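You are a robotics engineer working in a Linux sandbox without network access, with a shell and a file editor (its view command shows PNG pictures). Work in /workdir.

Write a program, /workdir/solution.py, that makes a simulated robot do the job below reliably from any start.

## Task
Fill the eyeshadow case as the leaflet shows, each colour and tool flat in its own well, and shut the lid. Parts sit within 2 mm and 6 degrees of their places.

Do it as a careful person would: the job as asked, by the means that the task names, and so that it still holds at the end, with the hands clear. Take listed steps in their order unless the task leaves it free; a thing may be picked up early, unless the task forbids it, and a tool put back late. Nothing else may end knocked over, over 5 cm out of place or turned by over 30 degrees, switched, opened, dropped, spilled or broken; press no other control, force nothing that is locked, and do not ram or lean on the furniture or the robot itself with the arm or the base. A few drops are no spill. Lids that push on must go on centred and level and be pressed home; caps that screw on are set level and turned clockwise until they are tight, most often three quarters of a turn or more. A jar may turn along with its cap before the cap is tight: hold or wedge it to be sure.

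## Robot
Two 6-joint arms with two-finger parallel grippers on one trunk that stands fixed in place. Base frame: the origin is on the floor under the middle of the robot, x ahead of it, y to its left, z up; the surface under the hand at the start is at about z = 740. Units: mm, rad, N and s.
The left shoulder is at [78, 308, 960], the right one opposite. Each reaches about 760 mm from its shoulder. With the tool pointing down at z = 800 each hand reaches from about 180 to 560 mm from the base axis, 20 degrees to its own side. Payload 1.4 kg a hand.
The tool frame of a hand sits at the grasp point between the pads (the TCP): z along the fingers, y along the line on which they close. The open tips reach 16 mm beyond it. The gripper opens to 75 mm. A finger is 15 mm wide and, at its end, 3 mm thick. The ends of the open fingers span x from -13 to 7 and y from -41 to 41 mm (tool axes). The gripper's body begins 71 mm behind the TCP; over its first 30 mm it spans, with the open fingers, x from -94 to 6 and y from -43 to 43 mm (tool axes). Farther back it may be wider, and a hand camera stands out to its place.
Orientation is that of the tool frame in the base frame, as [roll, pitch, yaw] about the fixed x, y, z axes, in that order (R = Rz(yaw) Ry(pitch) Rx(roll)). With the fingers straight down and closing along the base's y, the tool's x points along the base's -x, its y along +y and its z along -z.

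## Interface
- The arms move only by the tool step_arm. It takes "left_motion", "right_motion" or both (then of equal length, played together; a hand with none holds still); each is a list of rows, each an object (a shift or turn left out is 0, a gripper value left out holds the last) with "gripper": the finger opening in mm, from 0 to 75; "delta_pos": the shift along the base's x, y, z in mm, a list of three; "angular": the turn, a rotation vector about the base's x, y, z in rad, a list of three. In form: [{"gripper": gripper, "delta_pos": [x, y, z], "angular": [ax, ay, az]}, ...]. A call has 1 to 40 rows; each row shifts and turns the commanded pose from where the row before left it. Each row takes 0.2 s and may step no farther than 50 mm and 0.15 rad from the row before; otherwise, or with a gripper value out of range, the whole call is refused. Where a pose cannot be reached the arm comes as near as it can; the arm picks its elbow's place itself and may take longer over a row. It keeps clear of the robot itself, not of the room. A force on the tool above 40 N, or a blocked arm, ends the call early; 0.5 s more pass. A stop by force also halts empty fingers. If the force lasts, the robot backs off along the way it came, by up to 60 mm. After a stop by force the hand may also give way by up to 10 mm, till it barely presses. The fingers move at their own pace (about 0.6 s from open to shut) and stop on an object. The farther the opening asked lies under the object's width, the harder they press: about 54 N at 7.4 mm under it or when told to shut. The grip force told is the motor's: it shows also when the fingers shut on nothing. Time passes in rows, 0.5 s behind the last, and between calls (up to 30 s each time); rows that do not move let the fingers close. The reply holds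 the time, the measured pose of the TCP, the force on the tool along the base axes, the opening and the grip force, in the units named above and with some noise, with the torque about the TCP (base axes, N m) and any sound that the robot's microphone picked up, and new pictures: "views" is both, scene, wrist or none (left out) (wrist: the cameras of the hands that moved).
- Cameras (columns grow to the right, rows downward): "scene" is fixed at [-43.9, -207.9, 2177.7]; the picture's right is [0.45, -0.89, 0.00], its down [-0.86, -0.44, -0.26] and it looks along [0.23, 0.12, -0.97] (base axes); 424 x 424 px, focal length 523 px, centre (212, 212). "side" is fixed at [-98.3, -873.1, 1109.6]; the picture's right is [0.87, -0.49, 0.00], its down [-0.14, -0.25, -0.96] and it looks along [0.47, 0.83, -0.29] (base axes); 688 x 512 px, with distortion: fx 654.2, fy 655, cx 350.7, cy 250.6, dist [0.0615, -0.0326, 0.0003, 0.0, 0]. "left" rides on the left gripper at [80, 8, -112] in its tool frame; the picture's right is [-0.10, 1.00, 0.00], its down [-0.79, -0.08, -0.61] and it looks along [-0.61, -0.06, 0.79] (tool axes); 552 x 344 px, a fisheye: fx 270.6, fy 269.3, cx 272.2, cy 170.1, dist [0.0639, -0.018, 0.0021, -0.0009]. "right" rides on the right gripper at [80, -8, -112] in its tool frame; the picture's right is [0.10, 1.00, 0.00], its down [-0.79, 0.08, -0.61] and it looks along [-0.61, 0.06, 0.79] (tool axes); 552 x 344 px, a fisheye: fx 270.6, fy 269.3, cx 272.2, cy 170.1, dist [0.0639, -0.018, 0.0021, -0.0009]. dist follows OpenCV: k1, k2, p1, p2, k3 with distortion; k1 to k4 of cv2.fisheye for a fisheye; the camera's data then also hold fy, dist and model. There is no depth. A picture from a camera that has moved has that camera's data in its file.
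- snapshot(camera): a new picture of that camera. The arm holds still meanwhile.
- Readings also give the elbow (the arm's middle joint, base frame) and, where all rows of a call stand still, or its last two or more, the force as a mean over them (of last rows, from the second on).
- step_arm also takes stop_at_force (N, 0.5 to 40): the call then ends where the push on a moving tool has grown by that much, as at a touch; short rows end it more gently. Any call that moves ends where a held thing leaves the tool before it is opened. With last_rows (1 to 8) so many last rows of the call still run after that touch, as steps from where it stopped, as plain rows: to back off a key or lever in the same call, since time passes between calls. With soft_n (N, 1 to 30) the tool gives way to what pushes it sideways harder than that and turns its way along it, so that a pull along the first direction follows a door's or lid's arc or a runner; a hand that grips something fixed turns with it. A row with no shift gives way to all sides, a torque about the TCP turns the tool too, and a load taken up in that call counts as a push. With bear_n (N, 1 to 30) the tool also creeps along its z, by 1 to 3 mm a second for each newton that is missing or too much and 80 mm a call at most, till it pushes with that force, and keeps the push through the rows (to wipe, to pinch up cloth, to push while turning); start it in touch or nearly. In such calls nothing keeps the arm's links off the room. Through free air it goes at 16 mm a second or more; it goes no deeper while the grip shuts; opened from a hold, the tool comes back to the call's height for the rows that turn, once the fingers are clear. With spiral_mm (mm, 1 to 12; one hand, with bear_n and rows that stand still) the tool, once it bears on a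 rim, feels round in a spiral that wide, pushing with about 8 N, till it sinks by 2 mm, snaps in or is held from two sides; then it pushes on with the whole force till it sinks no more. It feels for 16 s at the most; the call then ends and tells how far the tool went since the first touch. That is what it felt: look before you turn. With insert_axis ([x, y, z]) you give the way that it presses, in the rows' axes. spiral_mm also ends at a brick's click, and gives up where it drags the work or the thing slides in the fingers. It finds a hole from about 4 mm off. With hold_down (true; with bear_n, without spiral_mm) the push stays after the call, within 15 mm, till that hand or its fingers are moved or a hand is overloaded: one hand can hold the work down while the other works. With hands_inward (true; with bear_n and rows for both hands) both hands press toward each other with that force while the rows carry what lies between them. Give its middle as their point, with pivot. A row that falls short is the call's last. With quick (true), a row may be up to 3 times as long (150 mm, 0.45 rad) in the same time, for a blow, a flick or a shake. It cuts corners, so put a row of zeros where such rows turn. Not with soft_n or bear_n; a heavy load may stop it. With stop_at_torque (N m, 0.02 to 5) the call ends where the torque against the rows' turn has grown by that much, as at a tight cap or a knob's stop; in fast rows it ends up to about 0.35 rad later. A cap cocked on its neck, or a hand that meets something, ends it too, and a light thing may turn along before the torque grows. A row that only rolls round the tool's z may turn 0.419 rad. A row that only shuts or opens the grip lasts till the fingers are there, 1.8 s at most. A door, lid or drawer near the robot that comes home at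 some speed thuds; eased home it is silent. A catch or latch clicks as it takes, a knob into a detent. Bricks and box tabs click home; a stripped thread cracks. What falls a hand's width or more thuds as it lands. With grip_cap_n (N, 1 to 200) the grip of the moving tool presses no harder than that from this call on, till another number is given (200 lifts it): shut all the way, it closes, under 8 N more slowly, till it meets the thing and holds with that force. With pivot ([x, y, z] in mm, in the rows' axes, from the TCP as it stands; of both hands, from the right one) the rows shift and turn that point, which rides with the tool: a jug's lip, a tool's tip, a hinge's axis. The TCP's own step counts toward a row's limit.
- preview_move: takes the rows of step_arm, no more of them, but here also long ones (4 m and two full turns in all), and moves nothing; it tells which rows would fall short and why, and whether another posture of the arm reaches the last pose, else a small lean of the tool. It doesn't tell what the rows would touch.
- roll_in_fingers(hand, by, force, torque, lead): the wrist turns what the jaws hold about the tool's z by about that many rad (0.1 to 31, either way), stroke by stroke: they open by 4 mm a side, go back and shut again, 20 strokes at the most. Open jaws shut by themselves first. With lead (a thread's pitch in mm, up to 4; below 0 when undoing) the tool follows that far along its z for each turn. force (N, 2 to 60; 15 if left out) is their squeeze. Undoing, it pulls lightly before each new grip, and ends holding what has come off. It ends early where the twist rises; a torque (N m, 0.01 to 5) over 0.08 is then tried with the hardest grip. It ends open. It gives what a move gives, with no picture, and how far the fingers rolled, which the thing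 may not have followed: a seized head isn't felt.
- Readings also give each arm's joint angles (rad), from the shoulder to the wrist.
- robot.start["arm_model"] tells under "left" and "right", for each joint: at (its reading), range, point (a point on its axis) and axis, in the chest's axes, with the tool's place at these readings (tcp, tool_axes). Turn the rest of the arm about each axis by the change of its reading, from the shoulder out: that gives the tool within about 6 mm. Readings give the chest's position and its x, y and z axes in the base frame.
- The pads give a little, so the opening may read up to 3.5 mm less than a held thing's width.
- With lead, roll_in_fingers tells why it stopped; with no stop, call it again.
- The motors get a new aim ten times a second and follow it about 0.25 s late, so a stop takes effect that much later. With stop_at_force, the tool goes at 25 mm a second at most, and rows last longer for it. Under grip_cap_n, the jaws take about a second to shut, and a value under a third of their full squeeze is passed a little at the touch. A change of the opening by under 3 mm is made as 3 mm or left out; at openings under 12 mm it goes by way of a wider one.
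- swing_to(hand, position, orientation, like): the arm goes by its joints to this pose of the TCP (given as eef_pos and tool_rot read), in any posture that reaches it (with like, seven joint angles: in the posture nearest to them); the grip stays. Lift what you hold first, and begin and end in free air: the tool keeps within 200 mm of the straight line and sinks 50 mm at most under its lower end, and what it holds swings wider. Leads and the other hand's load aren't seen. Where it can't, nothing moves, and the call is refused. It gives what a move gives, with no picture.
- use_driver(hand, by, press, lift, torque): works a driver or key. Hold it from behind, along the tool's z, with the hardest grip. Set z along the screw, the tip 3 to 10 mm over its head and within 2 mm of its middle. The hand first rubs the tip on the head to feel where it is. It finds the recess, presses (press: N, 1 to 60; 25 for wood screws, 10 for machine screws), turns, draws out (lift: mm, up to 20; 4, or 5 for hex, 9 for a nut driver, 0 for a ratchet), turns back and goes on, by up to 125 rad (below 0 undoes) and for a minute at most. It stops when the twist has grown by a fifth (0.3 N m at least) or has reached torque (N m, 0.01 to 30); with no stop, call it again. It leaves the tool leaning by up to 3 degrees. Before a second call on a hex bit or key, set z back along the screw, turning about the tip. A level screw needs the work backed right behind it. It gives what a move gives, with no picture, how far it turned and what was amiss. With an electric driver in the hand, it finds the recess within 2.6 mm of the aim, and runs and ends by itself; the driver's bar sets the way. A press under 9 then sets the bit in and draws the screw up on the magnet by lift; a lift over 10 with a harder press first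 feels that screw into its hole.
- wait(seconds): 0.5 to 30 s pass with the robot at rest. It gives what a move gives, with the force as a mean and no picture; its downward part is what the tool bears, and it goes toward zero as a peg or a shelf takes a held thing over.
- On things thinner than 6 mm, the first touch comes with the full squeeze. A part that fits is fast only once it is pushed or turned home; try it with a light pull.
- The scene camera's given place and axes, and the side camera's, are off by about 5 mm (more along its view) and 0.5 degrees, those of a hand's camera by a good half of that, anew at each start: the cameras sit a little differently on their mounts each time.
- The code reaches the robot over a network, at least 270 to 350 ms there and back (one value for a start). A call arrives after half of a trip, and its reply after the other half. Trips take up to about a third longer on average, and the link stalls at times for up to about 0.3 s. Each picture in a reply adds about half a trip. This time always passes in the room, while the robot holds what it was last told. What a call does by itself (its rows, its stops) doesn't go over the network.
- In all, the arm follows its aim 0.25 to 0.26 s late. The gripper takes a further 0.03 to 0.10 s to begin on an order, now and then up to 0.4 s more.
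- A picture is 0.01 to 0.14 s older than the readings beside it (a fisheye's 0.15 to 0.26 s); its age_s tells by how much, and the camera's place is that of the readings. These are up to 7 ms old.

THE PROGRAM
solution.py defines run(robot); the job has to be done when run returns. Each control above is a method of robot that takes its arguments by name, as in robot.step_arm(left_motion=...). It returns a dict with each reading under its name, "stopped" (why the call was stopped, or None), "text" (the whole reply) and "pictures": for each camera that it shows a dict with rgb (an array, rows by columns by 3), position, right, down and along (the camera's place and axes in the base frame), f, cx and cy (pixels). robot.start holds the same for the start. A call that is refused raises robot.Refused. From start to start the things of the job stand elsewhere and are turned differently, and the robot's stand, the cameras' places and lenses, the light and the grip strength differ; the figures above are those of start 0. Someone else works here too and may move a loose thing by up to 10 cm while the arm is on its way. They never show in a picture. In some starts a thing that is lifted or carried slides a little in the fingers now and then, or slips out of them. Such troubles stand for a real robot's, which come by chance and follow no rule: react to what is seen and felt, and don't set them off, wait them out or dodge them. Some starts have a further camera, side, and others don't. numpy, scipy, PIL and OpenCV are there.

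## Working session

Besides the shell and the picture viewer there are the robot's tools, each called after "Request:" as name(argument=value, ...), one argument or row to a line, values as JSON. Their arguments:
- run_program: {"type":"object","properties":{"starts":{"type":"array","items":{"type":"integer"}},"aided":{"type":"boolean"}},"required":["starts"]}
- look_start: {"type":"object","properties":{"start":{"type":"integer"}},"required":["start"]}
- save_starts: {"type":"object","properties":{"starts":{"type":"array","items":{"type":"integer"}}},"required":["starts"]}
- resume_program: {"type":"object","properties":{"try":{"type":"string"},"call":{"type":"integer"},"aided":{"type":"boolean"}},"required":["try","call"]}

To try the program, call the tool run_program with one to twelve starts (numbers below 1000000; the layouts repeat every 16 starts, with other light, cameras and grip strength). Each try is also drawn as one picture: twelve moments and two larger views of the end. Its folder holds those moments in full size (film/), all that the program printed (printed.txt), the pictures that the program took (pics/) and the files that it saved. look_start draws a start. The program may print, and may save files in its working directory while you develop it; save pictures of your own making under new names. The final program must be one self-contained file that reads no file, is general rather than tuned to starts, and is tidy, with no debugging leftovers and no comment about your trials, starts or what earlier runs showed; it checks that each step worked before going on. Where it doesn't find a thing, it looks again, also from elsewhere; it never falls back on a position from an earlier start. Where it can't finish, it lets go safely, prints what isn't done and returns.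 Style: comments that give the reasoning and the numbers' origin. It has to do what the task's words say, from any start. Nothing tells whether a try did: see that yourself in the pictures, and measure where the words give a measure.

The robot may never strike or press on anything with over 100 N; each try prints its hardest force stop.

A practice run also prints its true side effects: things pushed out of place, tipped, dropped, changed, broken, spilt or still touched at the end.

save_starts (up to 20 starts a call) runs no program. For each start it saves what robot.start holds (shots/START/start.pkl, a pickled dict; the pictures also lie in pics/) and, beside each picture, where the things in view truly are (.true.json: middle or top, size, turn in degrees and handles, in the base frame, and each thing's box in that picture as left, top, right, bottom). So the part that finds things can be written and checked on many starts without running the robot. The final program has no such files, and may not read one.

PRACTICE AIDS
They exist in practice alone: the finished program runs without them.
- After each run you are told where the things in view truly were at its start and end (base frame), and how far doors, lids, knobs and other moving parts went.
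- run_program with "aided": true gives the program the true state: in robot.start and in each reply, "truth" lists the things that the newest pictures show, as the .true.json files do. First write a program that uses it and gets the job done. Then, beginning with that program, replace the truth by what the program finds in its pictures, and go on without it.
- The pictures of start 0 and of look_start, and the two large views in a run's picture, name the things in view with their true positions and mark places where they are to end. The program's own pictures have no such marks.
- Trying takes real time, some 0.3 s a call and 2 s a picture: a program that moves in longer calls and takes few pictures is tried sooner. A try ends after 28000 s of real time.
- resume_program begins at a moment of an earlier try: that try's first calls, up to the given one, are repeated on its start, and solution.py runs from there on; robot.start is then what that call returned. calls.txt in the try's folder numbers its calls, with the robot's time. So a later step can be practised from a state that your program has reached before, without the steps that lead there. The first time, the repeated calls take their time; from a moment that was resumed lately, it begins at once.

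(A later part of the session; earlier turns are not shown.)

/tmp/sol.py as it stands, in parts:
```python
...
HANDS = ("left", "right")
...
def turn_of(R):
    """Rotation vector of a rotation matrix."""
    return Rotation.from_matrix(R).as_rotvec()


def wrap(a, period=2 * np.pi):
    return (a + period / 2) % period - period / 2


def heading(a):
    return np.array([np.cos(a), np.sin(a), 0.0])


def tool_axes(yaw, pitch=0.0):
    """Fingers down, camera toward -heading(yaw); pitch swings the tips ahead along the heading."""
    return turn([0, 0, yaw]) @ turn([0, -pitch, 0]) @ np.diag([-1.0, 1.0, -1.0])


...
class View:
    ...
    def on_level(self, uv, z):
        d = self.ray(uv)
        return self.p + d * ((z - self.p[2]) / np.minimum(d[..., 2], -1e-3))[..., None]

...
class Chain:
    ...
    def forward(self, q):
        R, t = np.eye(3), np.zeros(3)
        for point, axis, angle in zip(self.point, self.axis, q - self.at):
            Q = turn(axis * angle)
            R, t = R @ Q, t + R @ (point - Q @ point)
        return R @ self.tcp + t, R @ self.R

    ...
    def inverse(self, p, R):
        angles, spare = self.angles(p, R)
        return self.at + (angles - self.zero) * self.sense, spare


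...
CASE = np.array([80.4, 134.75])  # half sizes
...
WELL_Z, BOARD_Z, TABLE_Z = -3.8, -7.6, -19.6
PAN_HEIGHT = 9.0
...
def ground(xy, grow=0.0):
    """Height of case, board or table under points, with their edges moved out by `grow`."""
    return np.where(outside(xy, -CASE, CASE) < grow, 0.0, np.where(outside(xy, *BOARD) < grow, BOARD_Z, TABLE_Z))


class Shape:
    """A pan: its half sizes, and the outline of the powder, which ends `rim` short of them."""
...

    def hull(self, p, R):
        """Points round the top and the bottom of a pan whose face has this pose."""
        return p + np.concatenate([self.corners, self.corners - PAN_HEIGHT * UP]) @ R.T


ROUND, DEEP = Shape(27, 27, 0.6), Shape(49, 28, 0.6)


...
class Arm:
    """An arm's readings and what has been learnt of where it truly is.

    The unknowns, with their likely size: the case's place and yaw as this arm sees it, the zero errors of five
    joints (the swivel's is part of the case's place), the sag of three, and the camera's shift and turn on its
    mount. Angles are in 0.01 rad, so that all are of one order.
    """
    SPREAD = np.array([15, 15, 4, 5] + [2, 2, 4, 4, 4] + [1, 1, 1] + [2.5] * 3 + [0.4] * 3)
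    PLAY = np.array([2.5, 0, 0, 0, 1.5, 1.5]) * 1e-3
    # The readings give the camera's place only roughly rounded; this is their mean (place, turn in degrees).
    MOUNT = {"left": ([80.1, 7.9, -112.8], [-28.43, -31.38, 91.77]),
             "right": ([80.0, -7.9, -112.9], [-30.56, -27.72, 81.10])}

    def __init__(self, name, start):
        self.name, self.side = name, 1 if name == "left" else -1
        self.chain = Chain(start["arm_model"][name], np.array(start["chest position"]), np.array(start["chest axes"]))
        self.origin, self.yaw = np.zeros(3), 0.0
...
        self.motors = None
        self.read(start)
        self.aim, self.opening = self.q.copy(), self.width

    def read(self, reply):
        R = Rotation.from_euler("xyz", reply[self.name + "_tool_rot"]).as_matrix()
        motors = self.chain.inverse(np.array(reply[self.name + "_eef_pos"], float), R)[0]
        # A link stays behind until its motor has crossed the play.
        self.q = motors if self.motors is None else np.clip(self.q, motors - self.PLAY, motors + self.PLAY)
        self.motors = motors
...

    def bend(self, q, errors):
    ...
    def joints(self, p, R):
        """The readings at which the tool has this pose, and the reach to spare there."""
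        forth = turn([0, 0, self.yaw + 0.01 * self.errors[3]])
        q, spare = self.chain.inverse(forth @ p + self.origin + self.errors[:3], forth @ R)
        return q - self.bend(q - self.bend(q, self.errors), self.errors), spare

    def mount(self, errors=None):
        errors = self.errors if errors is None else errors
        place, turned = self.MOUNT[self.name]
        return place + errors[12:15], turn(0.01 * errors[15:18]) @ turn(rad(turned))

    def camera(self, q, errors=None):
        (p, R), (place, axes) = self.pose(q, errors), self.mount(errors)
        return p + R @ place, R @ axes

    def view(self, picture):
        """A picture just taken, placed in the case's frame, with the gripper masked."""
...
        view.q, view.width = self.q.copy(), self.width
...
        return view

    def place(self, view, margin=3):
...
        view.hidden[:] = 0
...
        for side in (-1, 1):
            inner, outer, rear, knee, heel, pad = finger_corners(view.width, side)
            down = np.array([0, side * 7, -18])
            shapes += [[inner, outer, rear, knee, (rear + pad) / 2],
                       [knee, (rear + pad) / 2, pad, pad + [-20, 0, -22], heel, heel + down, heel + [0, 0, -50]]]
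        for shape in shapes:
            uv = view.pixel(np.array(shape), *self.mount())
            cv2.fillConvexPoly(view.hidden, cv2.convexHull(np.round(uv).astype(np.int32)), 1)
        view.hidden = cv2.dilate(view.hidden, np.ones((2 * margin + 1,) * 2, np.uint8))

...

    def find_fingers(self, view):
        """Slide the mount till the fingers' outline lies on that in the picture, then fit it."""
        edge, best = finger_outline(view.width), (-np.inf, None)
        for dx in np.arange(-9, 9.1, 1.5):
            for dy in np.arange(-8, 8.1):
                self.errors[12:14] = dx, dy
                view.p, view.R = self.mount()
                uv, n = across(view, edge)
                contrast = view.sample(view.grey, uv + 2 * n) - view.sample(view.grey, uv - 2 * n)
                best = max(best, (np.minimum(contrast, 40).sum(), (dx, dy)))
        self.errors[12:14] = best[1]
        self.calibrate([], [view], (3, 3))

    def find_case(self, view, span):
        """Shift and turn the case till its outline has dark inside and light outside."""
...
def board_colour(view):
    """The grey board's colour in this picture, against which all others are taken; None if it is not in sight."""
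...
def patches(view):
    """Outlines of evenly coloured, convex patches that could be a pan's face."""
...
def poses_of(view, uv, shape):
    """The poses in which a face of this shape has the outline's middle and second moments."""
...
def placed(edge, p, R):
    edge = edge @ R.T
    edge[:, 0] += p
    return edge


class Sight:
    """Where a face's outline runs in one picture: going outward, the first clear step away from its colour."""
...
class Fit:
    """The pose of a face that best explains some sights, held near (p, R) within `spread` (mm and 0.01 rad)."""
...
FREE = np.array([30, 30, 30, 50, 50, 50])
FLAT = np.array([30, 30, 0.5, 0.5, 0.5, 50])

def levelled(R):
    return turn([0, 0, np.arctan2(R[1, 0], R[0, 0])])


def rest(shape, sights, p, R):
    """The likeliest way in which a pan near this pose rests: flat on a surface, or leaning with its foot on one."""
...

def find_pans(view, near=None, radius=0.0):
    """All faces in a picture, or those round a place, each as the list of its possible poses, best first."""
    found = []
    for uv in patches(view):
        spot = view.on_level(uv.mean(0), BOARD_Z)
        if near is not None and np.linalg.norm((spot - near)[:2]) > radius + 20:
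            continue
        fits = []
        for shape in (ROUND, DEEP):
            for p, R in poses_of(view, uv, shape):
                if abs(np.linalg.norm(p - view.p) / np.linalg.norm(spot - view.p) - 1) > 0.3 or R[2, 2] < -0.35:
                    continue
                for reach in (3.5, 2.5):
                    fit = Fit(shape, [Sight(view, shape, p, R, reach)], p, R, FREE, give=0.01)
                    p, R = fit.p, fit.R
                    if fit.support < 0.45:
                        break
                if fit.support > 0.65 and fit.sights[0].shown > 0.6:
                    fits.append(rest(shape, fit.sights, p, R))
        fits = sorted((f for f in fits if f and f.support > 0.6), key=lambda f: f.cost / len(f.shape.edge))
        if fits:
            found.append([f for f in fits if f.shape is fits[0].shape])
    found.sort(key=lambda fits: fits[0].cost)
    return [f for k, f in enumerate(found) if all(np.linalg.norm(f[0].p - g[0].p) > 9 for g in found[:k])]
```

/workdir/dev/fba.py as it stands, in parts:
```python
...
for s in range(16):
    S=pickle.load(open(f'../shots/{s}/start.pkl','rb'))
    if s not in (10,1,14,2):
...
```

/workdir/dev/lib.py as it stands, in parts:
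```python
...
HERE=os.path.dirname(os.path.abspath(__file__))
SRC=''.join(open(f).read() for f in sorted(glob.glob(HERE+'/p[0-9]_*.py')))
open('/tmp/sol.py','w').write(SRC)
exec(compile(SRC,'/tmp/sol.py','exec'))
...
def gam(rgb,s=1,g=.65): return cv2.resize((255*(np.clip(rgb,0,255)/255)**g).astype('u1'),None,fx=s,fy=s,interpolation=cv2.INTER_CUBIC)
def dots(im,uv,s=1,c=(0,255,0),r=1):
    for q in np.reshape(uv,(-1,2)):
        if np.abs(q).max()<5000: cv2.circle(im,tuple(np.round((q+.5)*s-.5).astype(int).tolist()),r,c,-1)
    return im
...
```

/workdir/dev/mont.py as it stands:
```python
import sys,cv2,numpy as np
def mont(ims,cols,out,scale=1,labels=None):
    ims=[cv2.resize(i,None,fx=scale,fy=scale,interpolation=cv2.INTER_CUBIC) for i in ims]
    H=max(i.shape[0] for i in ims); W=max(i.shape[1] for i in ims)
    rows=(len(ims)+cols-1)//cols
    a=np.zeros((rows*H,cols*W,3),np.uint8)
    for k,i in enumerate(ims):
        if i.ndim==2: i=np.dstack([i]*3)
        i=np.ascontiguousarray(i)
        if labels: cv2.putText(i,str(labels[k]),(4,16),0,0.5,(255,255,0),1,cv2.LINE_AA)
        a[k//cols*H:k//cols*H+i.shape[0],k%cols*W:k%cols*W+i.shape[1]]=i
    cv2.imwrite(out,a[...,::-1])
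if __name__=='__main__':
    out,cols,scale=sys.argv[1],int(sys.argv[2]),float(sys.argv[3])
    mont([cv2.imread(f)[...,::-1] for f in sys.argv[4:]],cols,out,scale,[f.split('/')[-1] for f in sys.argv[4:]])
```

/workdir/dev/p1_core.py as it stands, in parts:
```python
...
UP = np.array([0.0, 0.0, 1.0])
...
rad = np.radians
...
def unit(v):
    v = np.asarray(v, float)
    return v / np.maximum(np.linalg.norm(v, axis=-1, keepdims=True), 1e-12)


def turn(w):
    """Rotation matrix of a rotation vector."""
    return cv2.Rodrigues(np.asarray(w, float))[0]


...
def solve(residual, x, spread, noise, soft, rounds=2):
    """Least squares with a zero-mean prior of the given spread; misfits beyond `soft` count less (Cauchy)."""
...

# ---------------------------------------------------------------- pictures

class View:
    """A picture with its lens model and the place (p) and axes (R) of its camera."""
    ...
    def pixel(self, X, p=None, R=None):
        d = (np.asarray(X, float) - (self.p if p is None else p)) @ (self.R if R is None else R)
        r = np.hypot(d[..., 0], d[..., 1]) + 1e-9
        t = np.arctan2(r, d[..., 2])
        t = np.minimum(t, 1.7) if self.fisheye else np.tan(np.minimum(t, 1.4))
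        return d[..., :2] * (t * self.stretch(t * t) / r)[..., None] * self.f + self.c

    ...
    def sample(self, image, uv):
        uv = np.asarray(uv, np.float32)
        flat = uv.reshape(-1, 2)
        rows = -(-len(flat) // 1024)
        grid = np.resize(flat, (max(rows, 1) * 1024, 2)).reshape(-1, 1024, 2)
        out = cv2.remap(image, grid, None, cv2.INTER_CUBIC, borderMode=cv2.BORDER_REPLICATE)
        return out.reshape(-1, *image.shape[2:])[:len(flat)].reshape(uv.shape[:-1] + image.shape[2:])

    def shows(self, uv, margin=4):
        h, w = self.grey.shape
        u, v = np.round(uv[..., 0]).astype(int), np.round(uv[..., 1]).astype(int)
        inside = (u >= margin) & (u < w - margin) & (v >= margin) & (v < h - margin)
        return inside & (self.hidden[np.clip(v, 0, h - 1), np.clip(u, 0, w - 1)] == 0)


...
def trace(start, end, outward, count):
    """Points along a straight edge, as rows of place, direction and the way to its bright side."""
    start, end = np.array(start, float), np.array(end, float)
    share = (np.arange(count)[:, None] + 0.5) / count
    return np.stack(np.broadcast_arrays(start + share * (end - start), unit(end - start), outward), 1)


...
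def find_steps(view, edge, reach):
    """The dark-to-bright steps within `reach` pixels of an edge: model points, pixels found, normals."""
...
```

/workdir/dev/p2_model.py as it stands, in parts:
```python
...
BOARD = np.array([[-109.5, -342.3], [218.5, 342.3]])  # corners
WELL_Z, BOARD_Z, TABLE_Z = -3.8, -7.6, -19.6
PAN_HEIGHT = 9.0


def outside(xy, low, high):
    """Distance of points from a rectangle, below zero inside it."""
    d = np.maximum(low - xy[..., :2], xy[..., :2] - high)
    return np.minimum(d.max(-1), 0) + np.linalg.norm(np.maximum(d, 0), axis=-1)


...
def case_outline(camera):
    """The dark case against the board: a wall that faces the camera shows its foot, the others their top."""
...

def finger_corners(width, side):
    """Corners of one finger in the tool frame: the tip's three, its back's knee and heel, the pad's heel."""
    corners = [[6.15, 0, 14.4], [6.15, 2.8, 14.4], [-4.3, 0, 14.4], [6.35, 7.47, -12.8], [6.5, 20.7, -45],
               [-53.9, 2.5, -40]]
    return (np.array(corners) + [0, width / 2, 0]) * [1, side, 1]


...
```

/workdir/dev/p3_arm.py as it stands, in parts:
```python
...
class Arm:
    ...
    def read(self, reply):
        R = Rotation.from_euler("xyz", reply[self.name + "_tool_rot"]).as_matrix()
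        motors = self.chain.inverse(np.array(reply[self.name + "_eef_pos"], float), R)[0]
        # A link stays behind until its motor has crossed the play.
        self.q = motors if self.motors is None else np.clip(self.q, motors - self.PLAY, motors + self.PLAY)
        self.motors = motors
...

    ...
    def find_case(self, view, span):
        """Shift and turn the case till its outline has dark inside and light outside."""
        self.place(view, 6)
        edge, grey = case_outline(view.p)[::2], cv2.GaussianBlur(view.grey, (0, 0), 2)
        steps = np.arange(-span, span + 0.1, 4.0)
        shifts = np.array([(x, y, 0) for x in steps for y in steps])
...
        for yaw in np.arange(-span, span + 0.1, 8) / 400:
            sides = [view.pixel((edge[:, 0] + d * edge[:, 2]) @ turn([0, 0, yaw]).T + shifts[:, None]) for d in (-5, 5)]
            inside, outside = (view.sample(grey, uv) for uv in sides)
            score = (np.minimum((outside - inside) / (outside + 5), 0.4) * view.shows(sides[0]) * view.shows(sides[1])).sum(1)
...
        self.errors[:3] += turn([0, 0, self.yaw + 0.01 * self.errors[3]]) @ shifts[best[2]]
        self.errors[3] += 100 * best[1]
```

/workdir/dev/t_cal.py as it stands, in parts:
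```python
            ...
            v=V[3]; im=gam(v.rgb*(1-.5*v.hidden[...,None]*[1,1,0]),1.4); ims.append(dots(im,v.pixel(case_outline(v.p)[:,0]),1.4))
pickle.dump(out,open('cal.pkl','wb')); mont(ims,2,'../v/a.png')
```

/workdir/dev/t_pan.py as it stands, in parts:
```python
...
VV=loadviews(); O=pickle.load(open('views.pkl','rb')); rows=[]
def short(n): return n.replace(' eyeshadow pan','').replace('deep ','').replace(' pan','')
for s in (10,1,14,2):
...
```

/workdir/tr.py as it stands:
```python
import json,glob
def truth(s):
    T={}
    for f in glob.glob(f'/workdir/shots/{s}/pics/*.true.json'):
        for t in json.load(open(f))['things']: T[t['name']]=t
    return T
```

View /workdir/v/a.png

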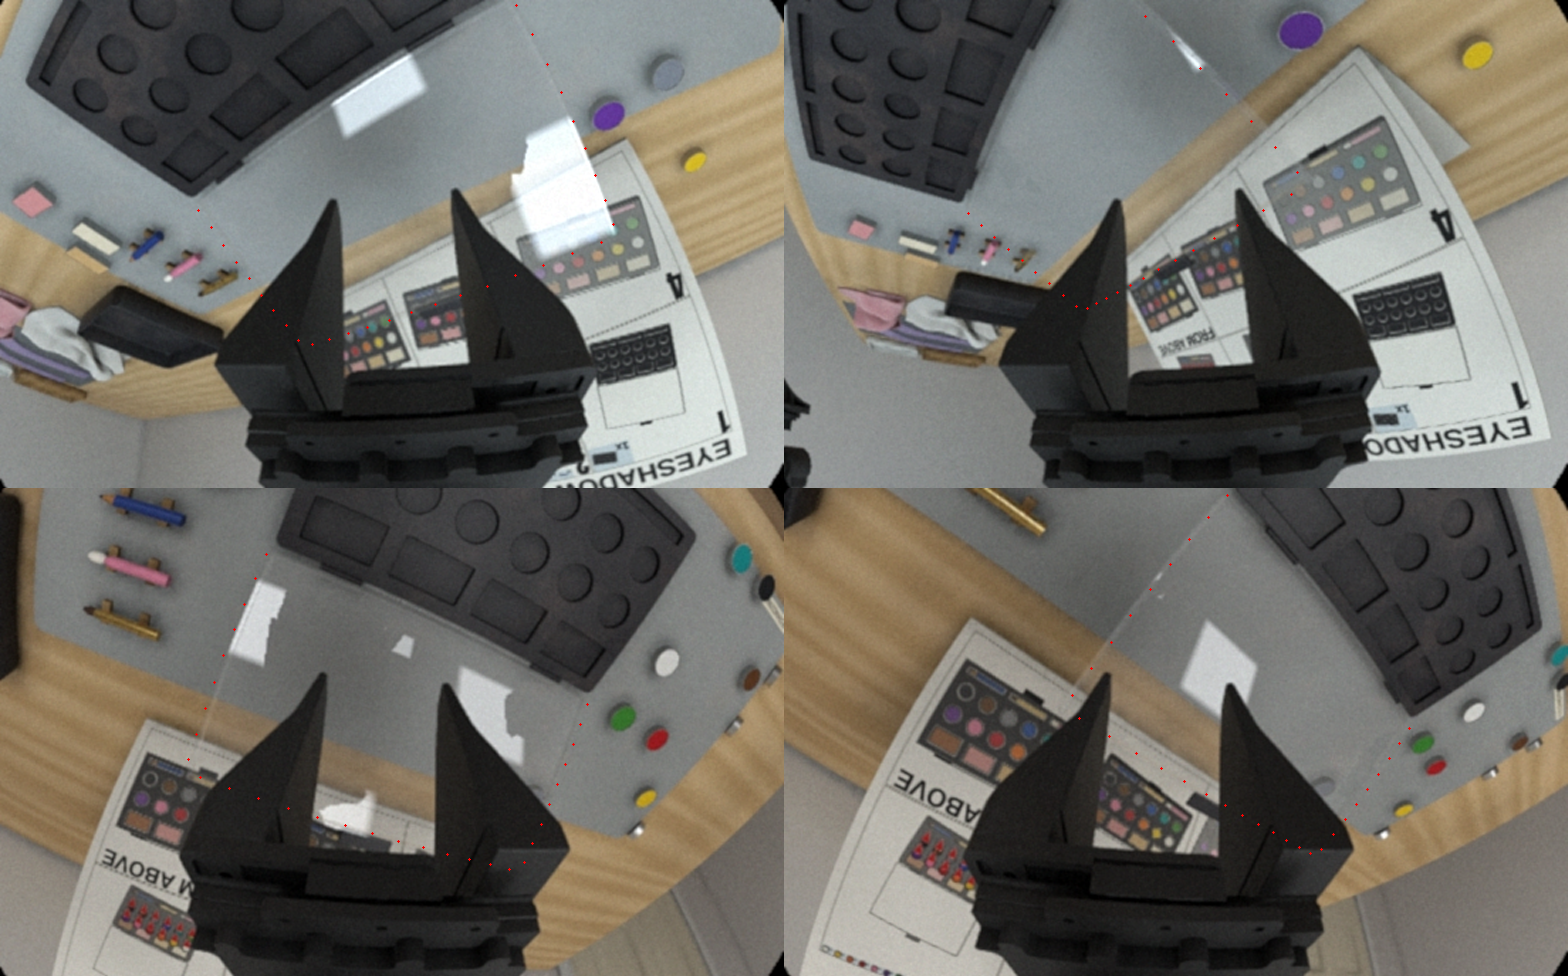

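```bash
cd /workdir/dev; cat >> p1_core.py <<'E'


def match(view, outlines, xs, ys, yaws, gap):
    """The shift and turn of some (image, edge) pairs that best puts dark inside the edges and light outside."""
    shifts = np.array([(x, y, 0) for x in xs for y in ys], np.float32)
    best = (-np.inf,)
    for yaw in yaws:
        score = 0
        for image, edge in outlines:
            uv = [view.pixel((edge[:, 0] + d * edge[:, 2]) @ turn([0, 0, yaw]).T + shifts[:, None]) for d in (-gap, gap)]
            inner, outer = (view.sample(image, at) for at in uv)
            contrast = np.clip((outer - inner) / (np.abs(outer) + 5), -0.4, 0.4) / 0.4
            score = score + (contrast * view.shows(uv[0]) * view.shows(uv[1])).mean(1) / len(outlines)
        best = max(best, (score.max(), yaw, int(score.argmax())))
    return shifts[best[2]].astype(float), best[1], best[0]


def around(middle, span, step):
    return middle + step * np.arange(-(span // step), span // step + 1)
E
python3 - <<'E'
s=open('p3_arm.py').read()
a=s.index('        edge, grey = case_outline(view.p)[::2]')
s=s[:a]+'''        outline = [(cv2.GaussianBlur(view.grey, (0, 0), 2), case_outline(view.p)[::2])]
        shift, yaw, _ = match(view, outline, around(0, span, 4), around(0, span, 4), around(0, span / 400, 0.02), 5)
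        self.errors[:3] += turn([0, 0, self.yaw + 0.01 * self.errors[3]]) @ shift
        self.errors[3] += 100 * yaw
'''
open('p3_arm.py','w').write(s)
s=open('p2_model.py').read()
s=s.replace('''def finger_corners''','''def frame_outline(corners, count):
    """The edges of a flat four-cornered thing."""
    corners = np.array(corners, float)
    return np.concatenate([trace(a, b, unit((a + b) / 2 - corners.mean(0)), count)
                           for a, b in zip(corners, np.roll(corners, -1, 0))])


def find_station(picture):
    """From the scene camera: the case's place and yaw in the base frame, the leaflet's in the case's, a score."""
    view = View(picture)
    view.p[2] -= 740 - TABLE_Z
    tint = 100 * (view.rgb[..., 0] - view.rgb[..., 2]) / (view.grey + 10)
    # Board and leaflet are grey and white on a table of warm wood.
    warmth = cv2.GaussianBlur(np.maximum(tint - np.percentile(tint, 10), 0) + 5, (0, 0), 0.8)
    (x0, y0), (x1, y1) = BOARD
    board = frame_outline([[x, y, BOARD_Z] for x, y in ((x0, y0), (x1, y0), (x1, y1), (x0, y1))], 9)
    outlines = [(view.grey, case_outline(np.zeros(3))[::6]), (warmth, board)]
    p, yaw, _ = match(view, outlines, around(450, 230, 12), around(0, 360, 12), around(0, 0.5, 0.07), 12)
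    p, yaw, score = match(view, outlines, around(p[0], 16, 2), around(p[1], 16, 2), around(yaw, 0.07, 0.01), 4)
    back = turn([0, 0, -yaw])
    view.p, view.R = back @ (view.p - p), back @ view.R
    top = LEAFLET[1] * np.array([np.cos(LEAN), 0, np.sin(LEAN)])
    sheet = np.array([[0, -1, 0], [0, 1, 0], [0, 1, 0], [0, -1, 0]]) * LEAFLET[0] / 2 + [0 * top, 0 * top, top, top]
    outlines = [(warmth, frame_outline(sheet + UP * TABLE_Z, 12))]
    at, turned, _ = match(view, outlines, around(270, 60, 8), around(0, 120, 8), around(0, 0.4, 0.04), 10)
    at, turned, _ = match(view, outlines, around(at[0], 12, 2), around(at[1], 12, 2), around(turned, 0.05, 0.01), 4)
    return p + UP * (740 - TABLE_Z), yaw, (at, turned), score


def finger_corners''')
s=s.replace('''PAN_HEIGHT = 9.0
''','''PAN_HEIGHT = 9.0
LEAFLET, LEAN = (420.0, 297.0), rad(65)
''')
open('p2_model.py','w').write(s)
E
cat > t_tmp.py <<'E'
from lib import *
import lib
D=[]
for s in range(16):
    S=pickle.load(open(f'../shots/{s}/start.pkl','rb')); t=time.time(); p,yaw,(at,tn),sc=find_station(S['pictures']['scene']); print(s,p[:2],round(yaw,3),at[:2],round(tn,2),round(sc,2),round(time.time()-t,1))
    v=View(S['pictures']['scene']); back=turn([0,0,-yaw]); v.p,v.R=back@(v.p-p),back@v.R; D.append((v,np.r_[at[:2],tn*100]))
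def edge(g,x):
    top=g[1]*np.array([np.cos(rad(g[2])),0,np.sin(rad(g[2]))]); sh=np.array([[0,-1,0],[0,1,0],[0,1,0],[0,-1,0]])*g[0]/2+[0*top,0*top,top,top]
    return placed(frame_outline(sh+UP*TABLE_Z,25),np.r_[x[:2],0],turn([0,0,x[2]*.01]))
X=np.r_[420,297,65,np.concatenate([d[1] for d in D])]
for v,_ in D: v.keep=v.grey; v.grey=100+100*(v.rgb[...,0]-v.rgb[...,2])/(v.grey+10)
for reach in (12,8,5,3,2):
    ob=[]
    for k,(v,_) in enumerate(D):
        E=edge(X,X[3+3*k:]); P,m,n=find_steps(v,E,reach); ob.append(([np.argmin(np.abs(E[:,0]-x).sum(1)) for x in P],m,n))
    f=lambda d:np.concatenate([((v.pixel(edge(X+d,(X+d)[3+3*k:])[i,0])-m)*n).sum(1) for k,((v,_),(i,m,n)) in enumerate(zip(D,ob))])
    X=X+solve(f,X*0,X*0+30,1,reach/5,1); print(X[:3],np.median(np.abs(f(X*0))))
print(X[3:].reshape(-1,3).T)
mont([dots(gam(v.rgb,.92,1),v.pixel(np.r_[edge(X,X[3+3*k:])[:,0],case_outline(v.p)[::4,0]]),.92,(255,0,0)) for k,(v,_) in list(enumerate(D))[::2]],4,'../v/a.png')
E
python3 t_tmp.py
```

```text
0 [ 384. -110.] 0.0 [264.  44.] 0.04 0.82 1.1
1 [392. -98.] 0.01 [266. -14.] 0.06 0.96 1.0
2 [440. -20.] -0.02 [278. -20.] 0.15 0.71 1.0
3 [336. -60.] 0.0 [264.  -8.] 0.1 0.75 1.3
4 [330.   0.] 0.0 [254. -18.] -0.04 0.71 1.3
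5 [496. -62.] -0.01 [260. -62.] 0.03 0.75 1.2
6 [340. -60.] -0.01 [278. 102.] -0.05 0.74 1.0
7 [ 394. -102.] 0.01 [240. -66.] 0.02 0.84 0.7
8 [ 392. -116.] -0.01 [256. 122.] -0.05 0.77 0.7
9 [ 390. -116.] 0.0 [248. -16.] -0.02 0.75 0.8
10 [ 500. -108.] 0.01 [286.  50.] 0.01 0.83 1.1
11 [438.  40.] 0.0 [276. -74.] 0.0 0.82 1.1
12 [404. -60.] 0.0 [270.   0.] -0.11 0.78 0.9
13 [ 438. -152.] 0.01 [260. -70.] 0.03 0.95 0.8
14 [ 386. -110.] 0.0 [282. -88.] 0.21 0.8 0.8
15 [344. -62.] 0.0 [274. -94.] 0.07 0.61 1.2
[423.14 304.69  60.87] 0.27953967281751313
[424.11 303.69  59.8 ] 0.2225380749634211
[423.85 303.83  59.83] 0.19802909957907008
[423.47 303.88  59.92] 0.1821960211188965
[423.2  304.    60.01] 0.16497602969976113
[[252.79 265.74 277.47 261.35 253.16 259.13 276.17 243.1  252.37 249.15 283.3  278.06 273.19 263.33 282.67 274.61]
 [ 48.84 -12.96 -23.01  -9.61 -20.04 -66.97 106.02 -68.78 125.23 -18.71  48.73 -71.61  -2.17 -72.2  -88.5  -94.53]
 [ -1.53   3.81  14.99   9.5   -4.59   3.86  -3.97  -0.12  -3.83   0.7    2.08   0.31 -10.78   1.5   19.38   8.43]]
```

View /workdir/v/a.png

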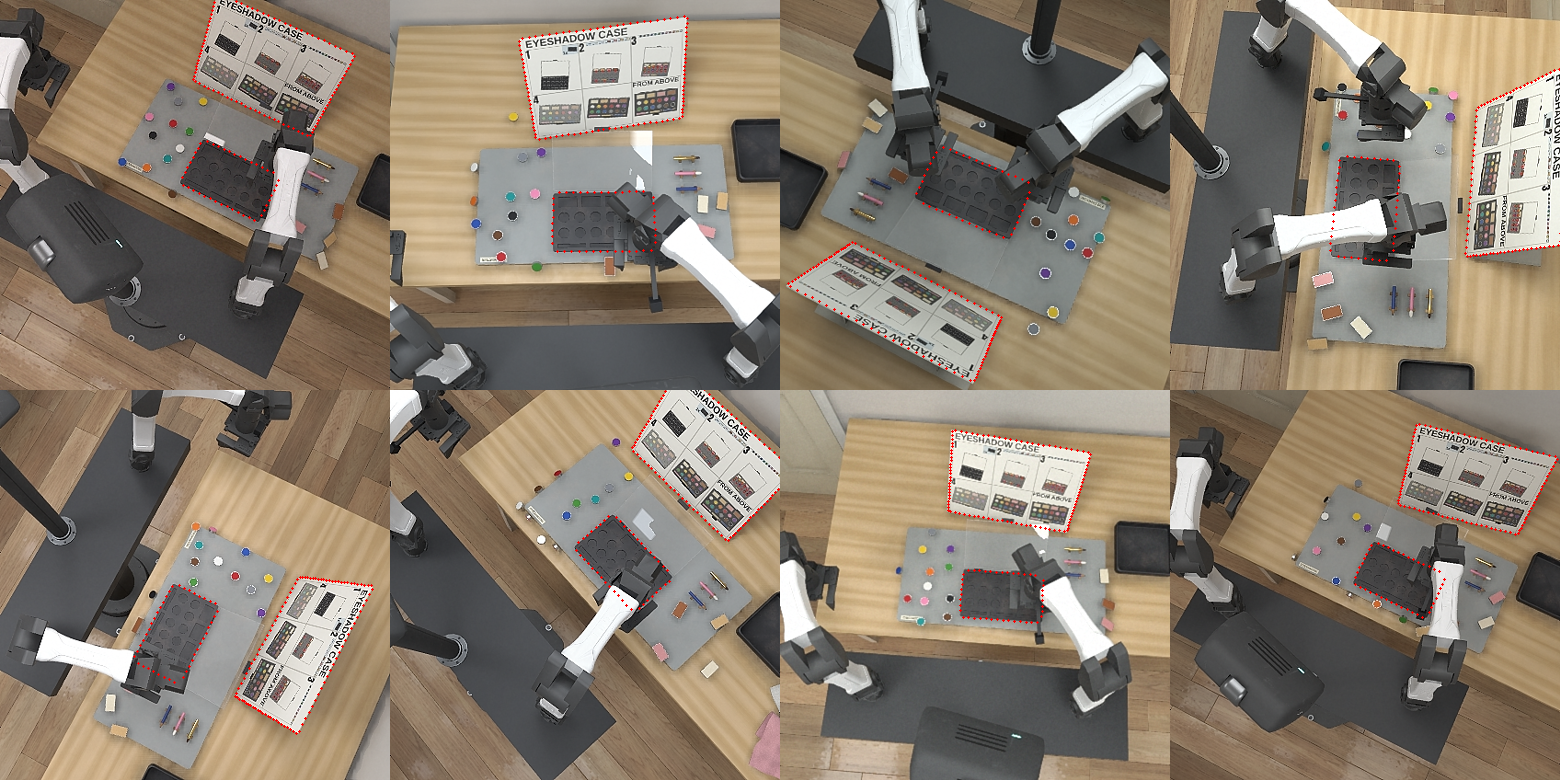

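```bash
cd /workdir/dev; df -h /workdir | tail -1; ls ../runs/005_start0 ../runs/004_start2/pics | head -24; head -5 ../runs/004_start2/calls.txt; python3 - <<'E'
from lib import *
S=pickle.load(open('../shots/0/start.pkl','rb')); a=Arm('right',S); print(a.chain.range, a.chain.sense, a.chain.zero, a.chain.at, a.chain.base)
print(a.chain.inverse(np.array([450,-300,760.]),tool_axes(0,0)))
print(S.keys())
E
```

```text
/dev/vda        252G  1.8G   80G   3% /
../runs/004_start2/pics:
000_left.json
000_left.png
000_right.json
000_right.png
000_scene.json
000_scene.png
000_side.json
000_side.png
002_scene.json
002_scene.png
004_left.json
004_left.png
006_left.json
006_left.png
007_left.json
007_left.png
008_left.json
008_left.png
010_left.json
010_left.png
011_left.json
011_left.png
012_left.json
1 2.3 s step_arm
2 6.1 s step_arm
3 9.7 s step_arm
4 11.4 s step_arm
5 13.6 s step_arm
[[-2.58  3.02]
 [-1.54  2.06]
 [ 0.03  3.05]
 [-1.54  1.54]
 [ 0.03  3.11]
 [-2.06  2.06]] [1. 1. 1. 1. 1. 1.] [ 0.25  0.19  1.27 -1.48  0.    0.25] [0.25 0.19 1.51 1.43 1.58 0.25] [  60.  -300.2  919.2]
(array([0.  , 0.86, 1.51, 0.78, 1.57, 0.  ]), np.float64(100.30009396097824))
dict_keys(['stopped', 'text', 'time_s', 'left_eef_pos', 'left_tool_rot', 'left_contact_force', 'left_moment', 'left_grip_width', 'left_grip_force', 'left_joint angles', 'left_elbow', 'right_eef_pos', 'right_tool_rot', 'right_contact_force', 'right_moment', 'right_grip_width', 'right_grip_force', 'right_joint angles', 'right_elbow', 'chest position', 'chest axes', 'pictures', 'arm_model'])
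```

```bash
cd /workdir/dev; sed -i 's/LEAFLET, LEAN = (420.0, 297.0), rad(65)/LEAFLET, LEAN = (424.0, 304.0), rad(60)/' p2_model.py
python3 - <<'E'
s=open('p2_model.py').read()
s=s.replace('''ROUND, DEEP = Shape(27, 27, 0.6), Shape(49, 28, 0.6)
''','''ROUND, DEEP = Shape(27, 27, 0.6), Shape(49, 28, 0.65)

# The leaflet's view from above, row by row from the hinge and from left to right: each row's shape, x and pitch,
# and each powder's red, green and blue as multiples of the board's grey.
ROWS = [(DEEP, 55.2, 63.45, {"pearl": (1.45, 1.38, 1.27), "champagne": (1.3, 1.07, 0.78), "rose": (1.37, 0.97, 0.98),
                             "bronze": (1.0, 0.62, 0.41)}),
        (ROUND, 11.95, 42.3, {"white": (1.5, 1.49, 1.48), "yellow": (1.42, 1.19, 0.24), "orange": (1.5, 0.76, 0.28),
                              "red": (1.2, 0.27, 0.3), "pink": (1.52, 0.87, 1.14), "purple": (0.68, 0.38, 0.97)}),
        (ROUND, -31.3, 42.3, {"green": (0.47, 0.91, 0.39), "teal": (0.19, 0.93, 0.95), "blue": (0.32, 0.55, 1.15),
                              "grey": (0.84, 0.85, 0.91), "brown": (0.68, 0.44, 0.28), "black": (0.22, 0.21, 0.22)})]
SHAPE = {name: shape for shape, _, _, row in ROWS for name in row}
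COLOUR = {name: np.array(colour) for *_, row in ROWS for name, colour in row.items()}
WELL = {name: np.array([x, pitch * ((len(row) - 1) / 2 - k), WELL_Z + PAN_HEIGHT])
        for _, x, pitch, row in ROWS for k, name in enumerate(row)}
# What else has a pan's outline: the bare metal of one that lies face down, and an empty well.
OTHERS = {"metal": np.array([1.0, 0.98, 0.95]), "well": np.array([0.36, 0.35, 0.36])}
''')
s=s.replace('''    def hull(self, p, R):''','''    def distance(self, X, p, R):
        """Distance of points from a pan whose face has this pose."""
        local = (X - p) @ R
        side = np.hypot(local[..., 0], local[..., 1]) - self.half[0] if self.round else outside(local, -self.half, self.half)
        return np.maximum(side, np.abs(local[..., 2] + PAN_HEIGHT / 2) - PAN_HEIGHT / 2)

    def hull(self, p, R):''')
open('p2_model.py','w').write(s)

s=open('p4_pans.py').read()
a=s.index('def find_pans(')
s=s[:a]+'''def name_of(shape, colour, tilt=0.0):
    """The name that fits a colour best, and how badly. Shade changes the brightness much, the hue little."""
    names = {**{n: c for n, c in COLOUR.items() if SHAPE[n] is shape}, **OTHERS}
    known = np.array(list(names.values()))
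    shade = np.log(colour.sum() / known.sum(1))
    hue = np.log((colour / np.exp(shade)[:, None] + 0.2) / (known + 0.2))
    misfit = np.hypot(np.linalg.norm(hue, axis=1) / 0.05, (shade + 0.2 * tilt) / (0.16 + 0.08 * tilt))
    return list(names)[misfit.argmin()], misfit.min()


def named(fit):
    sight = fit.sights[-1]
    fit.name, fit.doubt = name_of(fit.shape, sight.colour / sight.view.board, fit.tilt)
    if fit.name in ("black", "well"):
        fit.name = "black" if sight.rim > 0.08 * sight.view.board.mean() and fit.grow < 0.8 else "well"
    fit.doubt += 8 * (1 - fit.support) + np.linalg.norm(fit.p - sight.view.p) / 200
    return fit


def follow(view, shape, p, R, reaches=(3.5, 2.5), spread=FREE):
    """The face near a guessed pose, by its true size; None if its outline is not there."""
    for reach in reaches:
        fit = Fit(shape, [Sight(view, shape, p, R, reach)], p, R, spread, give=0.01)
        p, R = fit.p, fit.R
        if fit.support < 0.4:
            return None
    return fit if fit.support > 0.7 else None


def find_pans(view, near=None, radius=0.0):
    """All faces in a picture, or those round a place, each as the list of its possible poses, best first."""
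    found = []
    for uv in patches(view):
        spot = view.on_level(uv.mean(0), BOARD_Z)
        away = np.linalg.norm(spot - view.p)
        if near is not None and np.linalg.norm((spot - near)[:2]) > radius + 20 or view.p[2] < 0.3 * away:
            continue
        fits = []
        colour = np.median(view.sample(view.rgb, (uv + uv.mean(0)) / 2), axis=0) / view.board
        for shape in (ROUND, DEEP):
            if min(name_of(shape, colour, tilt)[1] for tilt in (0, 1.2)) > 6:
                continue
            for p, R in poses_of(view, uv, shape):
                if abs(np.linalg.norm(p - view.p) / away - 1) < 0.3 and R[2, 2] > -0.3 and unit(view.p - p) @ R[:, 2] > 0.22:
                    fit = follow(view, shape, p, R)
                    if fit and fit.sights[0].shown > 0.6:
                        fits.append(rest(shape, fit.sights, fit.p, fit.R))
        fits = [named(f) for f in fits if f and f.support > 0.7 and unit(view.p - f.p) @ f.R[:, 2] > 0.22]
        fits = sorted((f for f in fits if f.name != "well" and f.doubt < 8), key=lambda f: f.cost / len(f.shape.edge))
        if fits:
            found.append([f for f in fits if f.shape is fits[0].shape])
    found.sort(key=lambda fits: fits[0].cost)
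    return [f for k, f in enumerate(found) if all(np.linalg.norm(f[0].p - g[0].p) > 9 for g in found[:k])]
'''
s=s.replace("FLAT = np.array([30, 30, 0.5, 0.5, 0.5, 50])","FLAT = np.array([30, 30, 1.0, 1.0, 1.0, 50])")
open('p4_pans.py','w').write(s)

s=open('p3_arm.py').read()
s=s.replace('''        self.errors = np.zeros(len(self.SPREAD))
''','''        self.errors = np.zeros(len(self.SPREAD))
        self.learnt = self.errors.copy()
        self.board = np.full(3, 128.0)
        self.lag = np.array([-self.FRICTION, self.FRICTION])
''')
s=s.replace('''    # The readings give''','''    FRICTION = np.array([7, 16, 15, 13, 9, 9]) * 1e-3
    # The readings give''')
s=s.replace('''        self.width = float(reply[self.name + "_grip_width"])
''','''        self.width, self.squeeze = float(reply[self.name + "_grip_width"]), float(reply[self.name + "_grip_force"])
''')
s=s.replace('''        self.place(view)
        return view
''','''        self.place(view)
        board = board_colour(view)
        view.board = self.board = self.board if board is None else board
        return view
''')
s=s.replace('''        shapes = [np.array([[7, y, z] for y in (-50, 0, 50) for z in (-100, -56)] + [[-60, 0, -62]])]''','''        shapes = [np.array([[7, y, z] for y in (-48, 0, 48) for z in (-100, -57)])]''')
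s=s.replace('''    def find_fingers(''','''    def trim(self, view):
        """Take up the last millimetre from the case's outline in one picture, for the moves that follow it."""
        spread = np.array([1.2, 1.2, 0.8, 0.15, 0.15, 0.15, 0.2, 0.2, 0.2])
        change = np.zeros(len(spread))
        for reach in (5, 2.5):
            X, uv, n = find_steps(view, case_outline(view.p), reach)
            change = solve(lambda d: ((view.pixel(X, *self.camera(view.q, self.learnt + np.r_[d, np.zeros(9)])) - uv) * n).sum(1),
                           change, spread, 1.0, 0.5, rounds=1)
            self.errors = self.learnt + np.r_[change, np.zeros(9)]
            view.p, view.R = self.camera(view.q)

    def base(self):
        return turn([0, 0, -self.yaw - 0.01 * self.errors[3]]) @ (self.chain.base - self.origin - self.errors[:3])

    def bearing(self, p):
        return np.arctan2(*(p - self.base())[1::-1])

    def effort(self, p, R):
        """How awkward a pose is: infinite out of reach, growing near the ends of the reach and of the joints."""
        q, spare = self.joints(p, R)
        room = np.minimum(q - self.chain.range[:, 0], self.chain.range[:, 1] - q).min()
        if spare < 2 or room < 0.06:
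            return np.inf
        return (max(0, 1 - spare / 30) ** 2 * 3 + max(0, 1 - room / 0.4) ** 2 * 3 + 0.15 * q[5] ** 2
                + (np.arccos(np.clip(-R[2, 2], -1, 1)) / 0.6) ** 2)

    def nearest(self, p, R):
        """Joints for a pose, drawn in toward the base as far as the reach demands."""
        for _ in range(4):
            q, spare = self.joints(p, R)
            if spare >= 1.5:
                break
            p = p - (2 - spare) * 1.1 * heading(self.bearing(p))
        return np.clip(q, self.chain.range[:, 0] + 0.03, self.chain.range[:, 1] - 0.03)

    def lead(self, change, share=1.0):
        """How far beyond a goal the aim must lie for friction to let each joint get there."""
        return share * np.where(change > 0, self.lag[1], self.lag[0]) * np.tanh(np.abs(change) / 0.002)

    def rows(self, aims):
        """The rows of step_arm that lead from the present aim through these."""
        poses = [self.chain.forward(q) for q in [self.aim, *aims]]
        return [{"delta_pos": (b[0] - a[0]).tolist(), "angular": turn_of(b[1] @ a[1].T).tolist(), "gripper": self.opening}
                for a, b in zip(poses, poses[1:])]

    def paced(self, corners, speed):
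        """Aims along a polygon in joint space, starting and ending gently; `speed` is the top one in mm a row."""
        fine = np.concatenate([np.linspace(a, b, 8, endpoint=False) for a, b in zip([self.aim, *corners], corners)] + [corners[-1:]])
        poses = [self.chain.forward(q) for q in fine]
        steps = [max(np.linalg.norm(b[0] - a[0]) / speed, np.linalg.norm(turn_of(b[1] @ a[1].T)) / min(0.13, speed / 150), 1e-6)
                 for a, b in zip(poses, poses[1:])]
        way = np.r_[0, np.cumsum(steps)]
        count = int(np.ceil(way[-1] + min(3, 2 * np.sqrt(way[-1]))))
        pace = np.minimum(np.minimum(np.arange(count), np.arange(count)[::-1]) + 0.5, 3)
        marks = np.cumsum(pace) / pace.sum() * way[-1]
        return np.array([np.interp(marks, way, joint) for joint in fine.T]).T

    def find_fingers(''')
open('p3_arm.py','w').write(s)
E
cat > p5_room.py <<'E'


# ---------------------------------------------------------------- what the hands must keep off

TIP = 16.0
HINGE, LID_LENGTH, LID_OPEN = np.array([83.0, 0, 4.0]), 160.0, rad(150)


def finger_points(width):
    """Points on the fingers, in the tool frame: the tips, the slanting rear edge, the front edge and the back."""
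    one = [[x, y, TIP] for x in (6.2, 1, -4.3) for y in (0, 2.8)]
    one += [[-9, 0, 10], [-14, 0, 4], [-14, 4.5, 4], [-29, 0, -13], [-29, 7.5, -13], [-54, 2, -40], [-54, 19, -40]]
    one += [[6.2, 0, 6], [6.2, 4.5, 6], [6.3, 0, -13], [6.3, 7.5, -13], [6.4, 14, -30], [6.5, 21, -45]]
    return np.concatenate([(np.array(one) + [0, width / 2, 0]) * [1, side, 1] for side in (-1, 1)])


def body_points(width):
    """Points on the gripper's body, its motor and the camera on its stalk."""
    half = max(43, width / 2 + 28)
    points = [[x, y, z] for x in (8, -43, -94) for y in (-half, 0, half) for z in (-65, -100)]
    points += [[-44 + x, y, z] for x, y in ((45, 0), (-45, 0), (0, 45), (0, -45)) for z in (-150, -210)]
    return np.array(points + [[80 + x, y, -112 + z] for x, z in ((-16, 10), (10, 18), (20, -8)) for y in (-22, 22)])


class Room:
    """The fixed things round the case, and the loose ones as last seen."""

    def __init__(self, leaflet, bases):
        self.leaflet, self.bases = leaflet, bases
        self.loose = []
        self.lid_open = True

    def fixed(self, X):
        """Distance of points from leaflet, lid, tool rests, tray and the robot itself."""
        x, y, z = np.moveaxis(X, -1, 0)
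        u, v, w = np.moveaxis((X - self.leaflet[0] - UP * TABLE_Z) @ turn([0, 0, self.leaflet[1]]), -1, 0)
        parts = [np.maximum.reduce([w * np.cos(LEAN) - u * np.sin(LEAN), np.abs(v) - LEAFLET[0] / 2, w - LEAFLET[1]]),
                 np.maximum(outside(X, np.array([68, -275]), np.array([190, -192])), z - 5),
                 np.maximum.reduce([y + 368, 85 - x, z - 25]),
                 np.maximum(x - self.bases[0][0] - 95, z - TABLE_Z)]
        parts += [np.hypot(x - b[0], y - b[1]) - 65 for b in self.bases]
        parts.append(np.hypot(x - self.bases[0][0] + 60, y - (self.bases[0][1] + self.bases[1][1]) / 2) - 70)
        if self.lid_open:
            above = (z - HINGE[2]) * -np.cos(LID_OPEN) - (x - HINGE[0]) * np.sin(LID_OPEN)
            parts.append(np.maximum(outside(X, np.array([HINGE[0], -CASE[1]]), np.array([232, CASE[1]])), above - 3))
        return np.minimum.reduce(parts)

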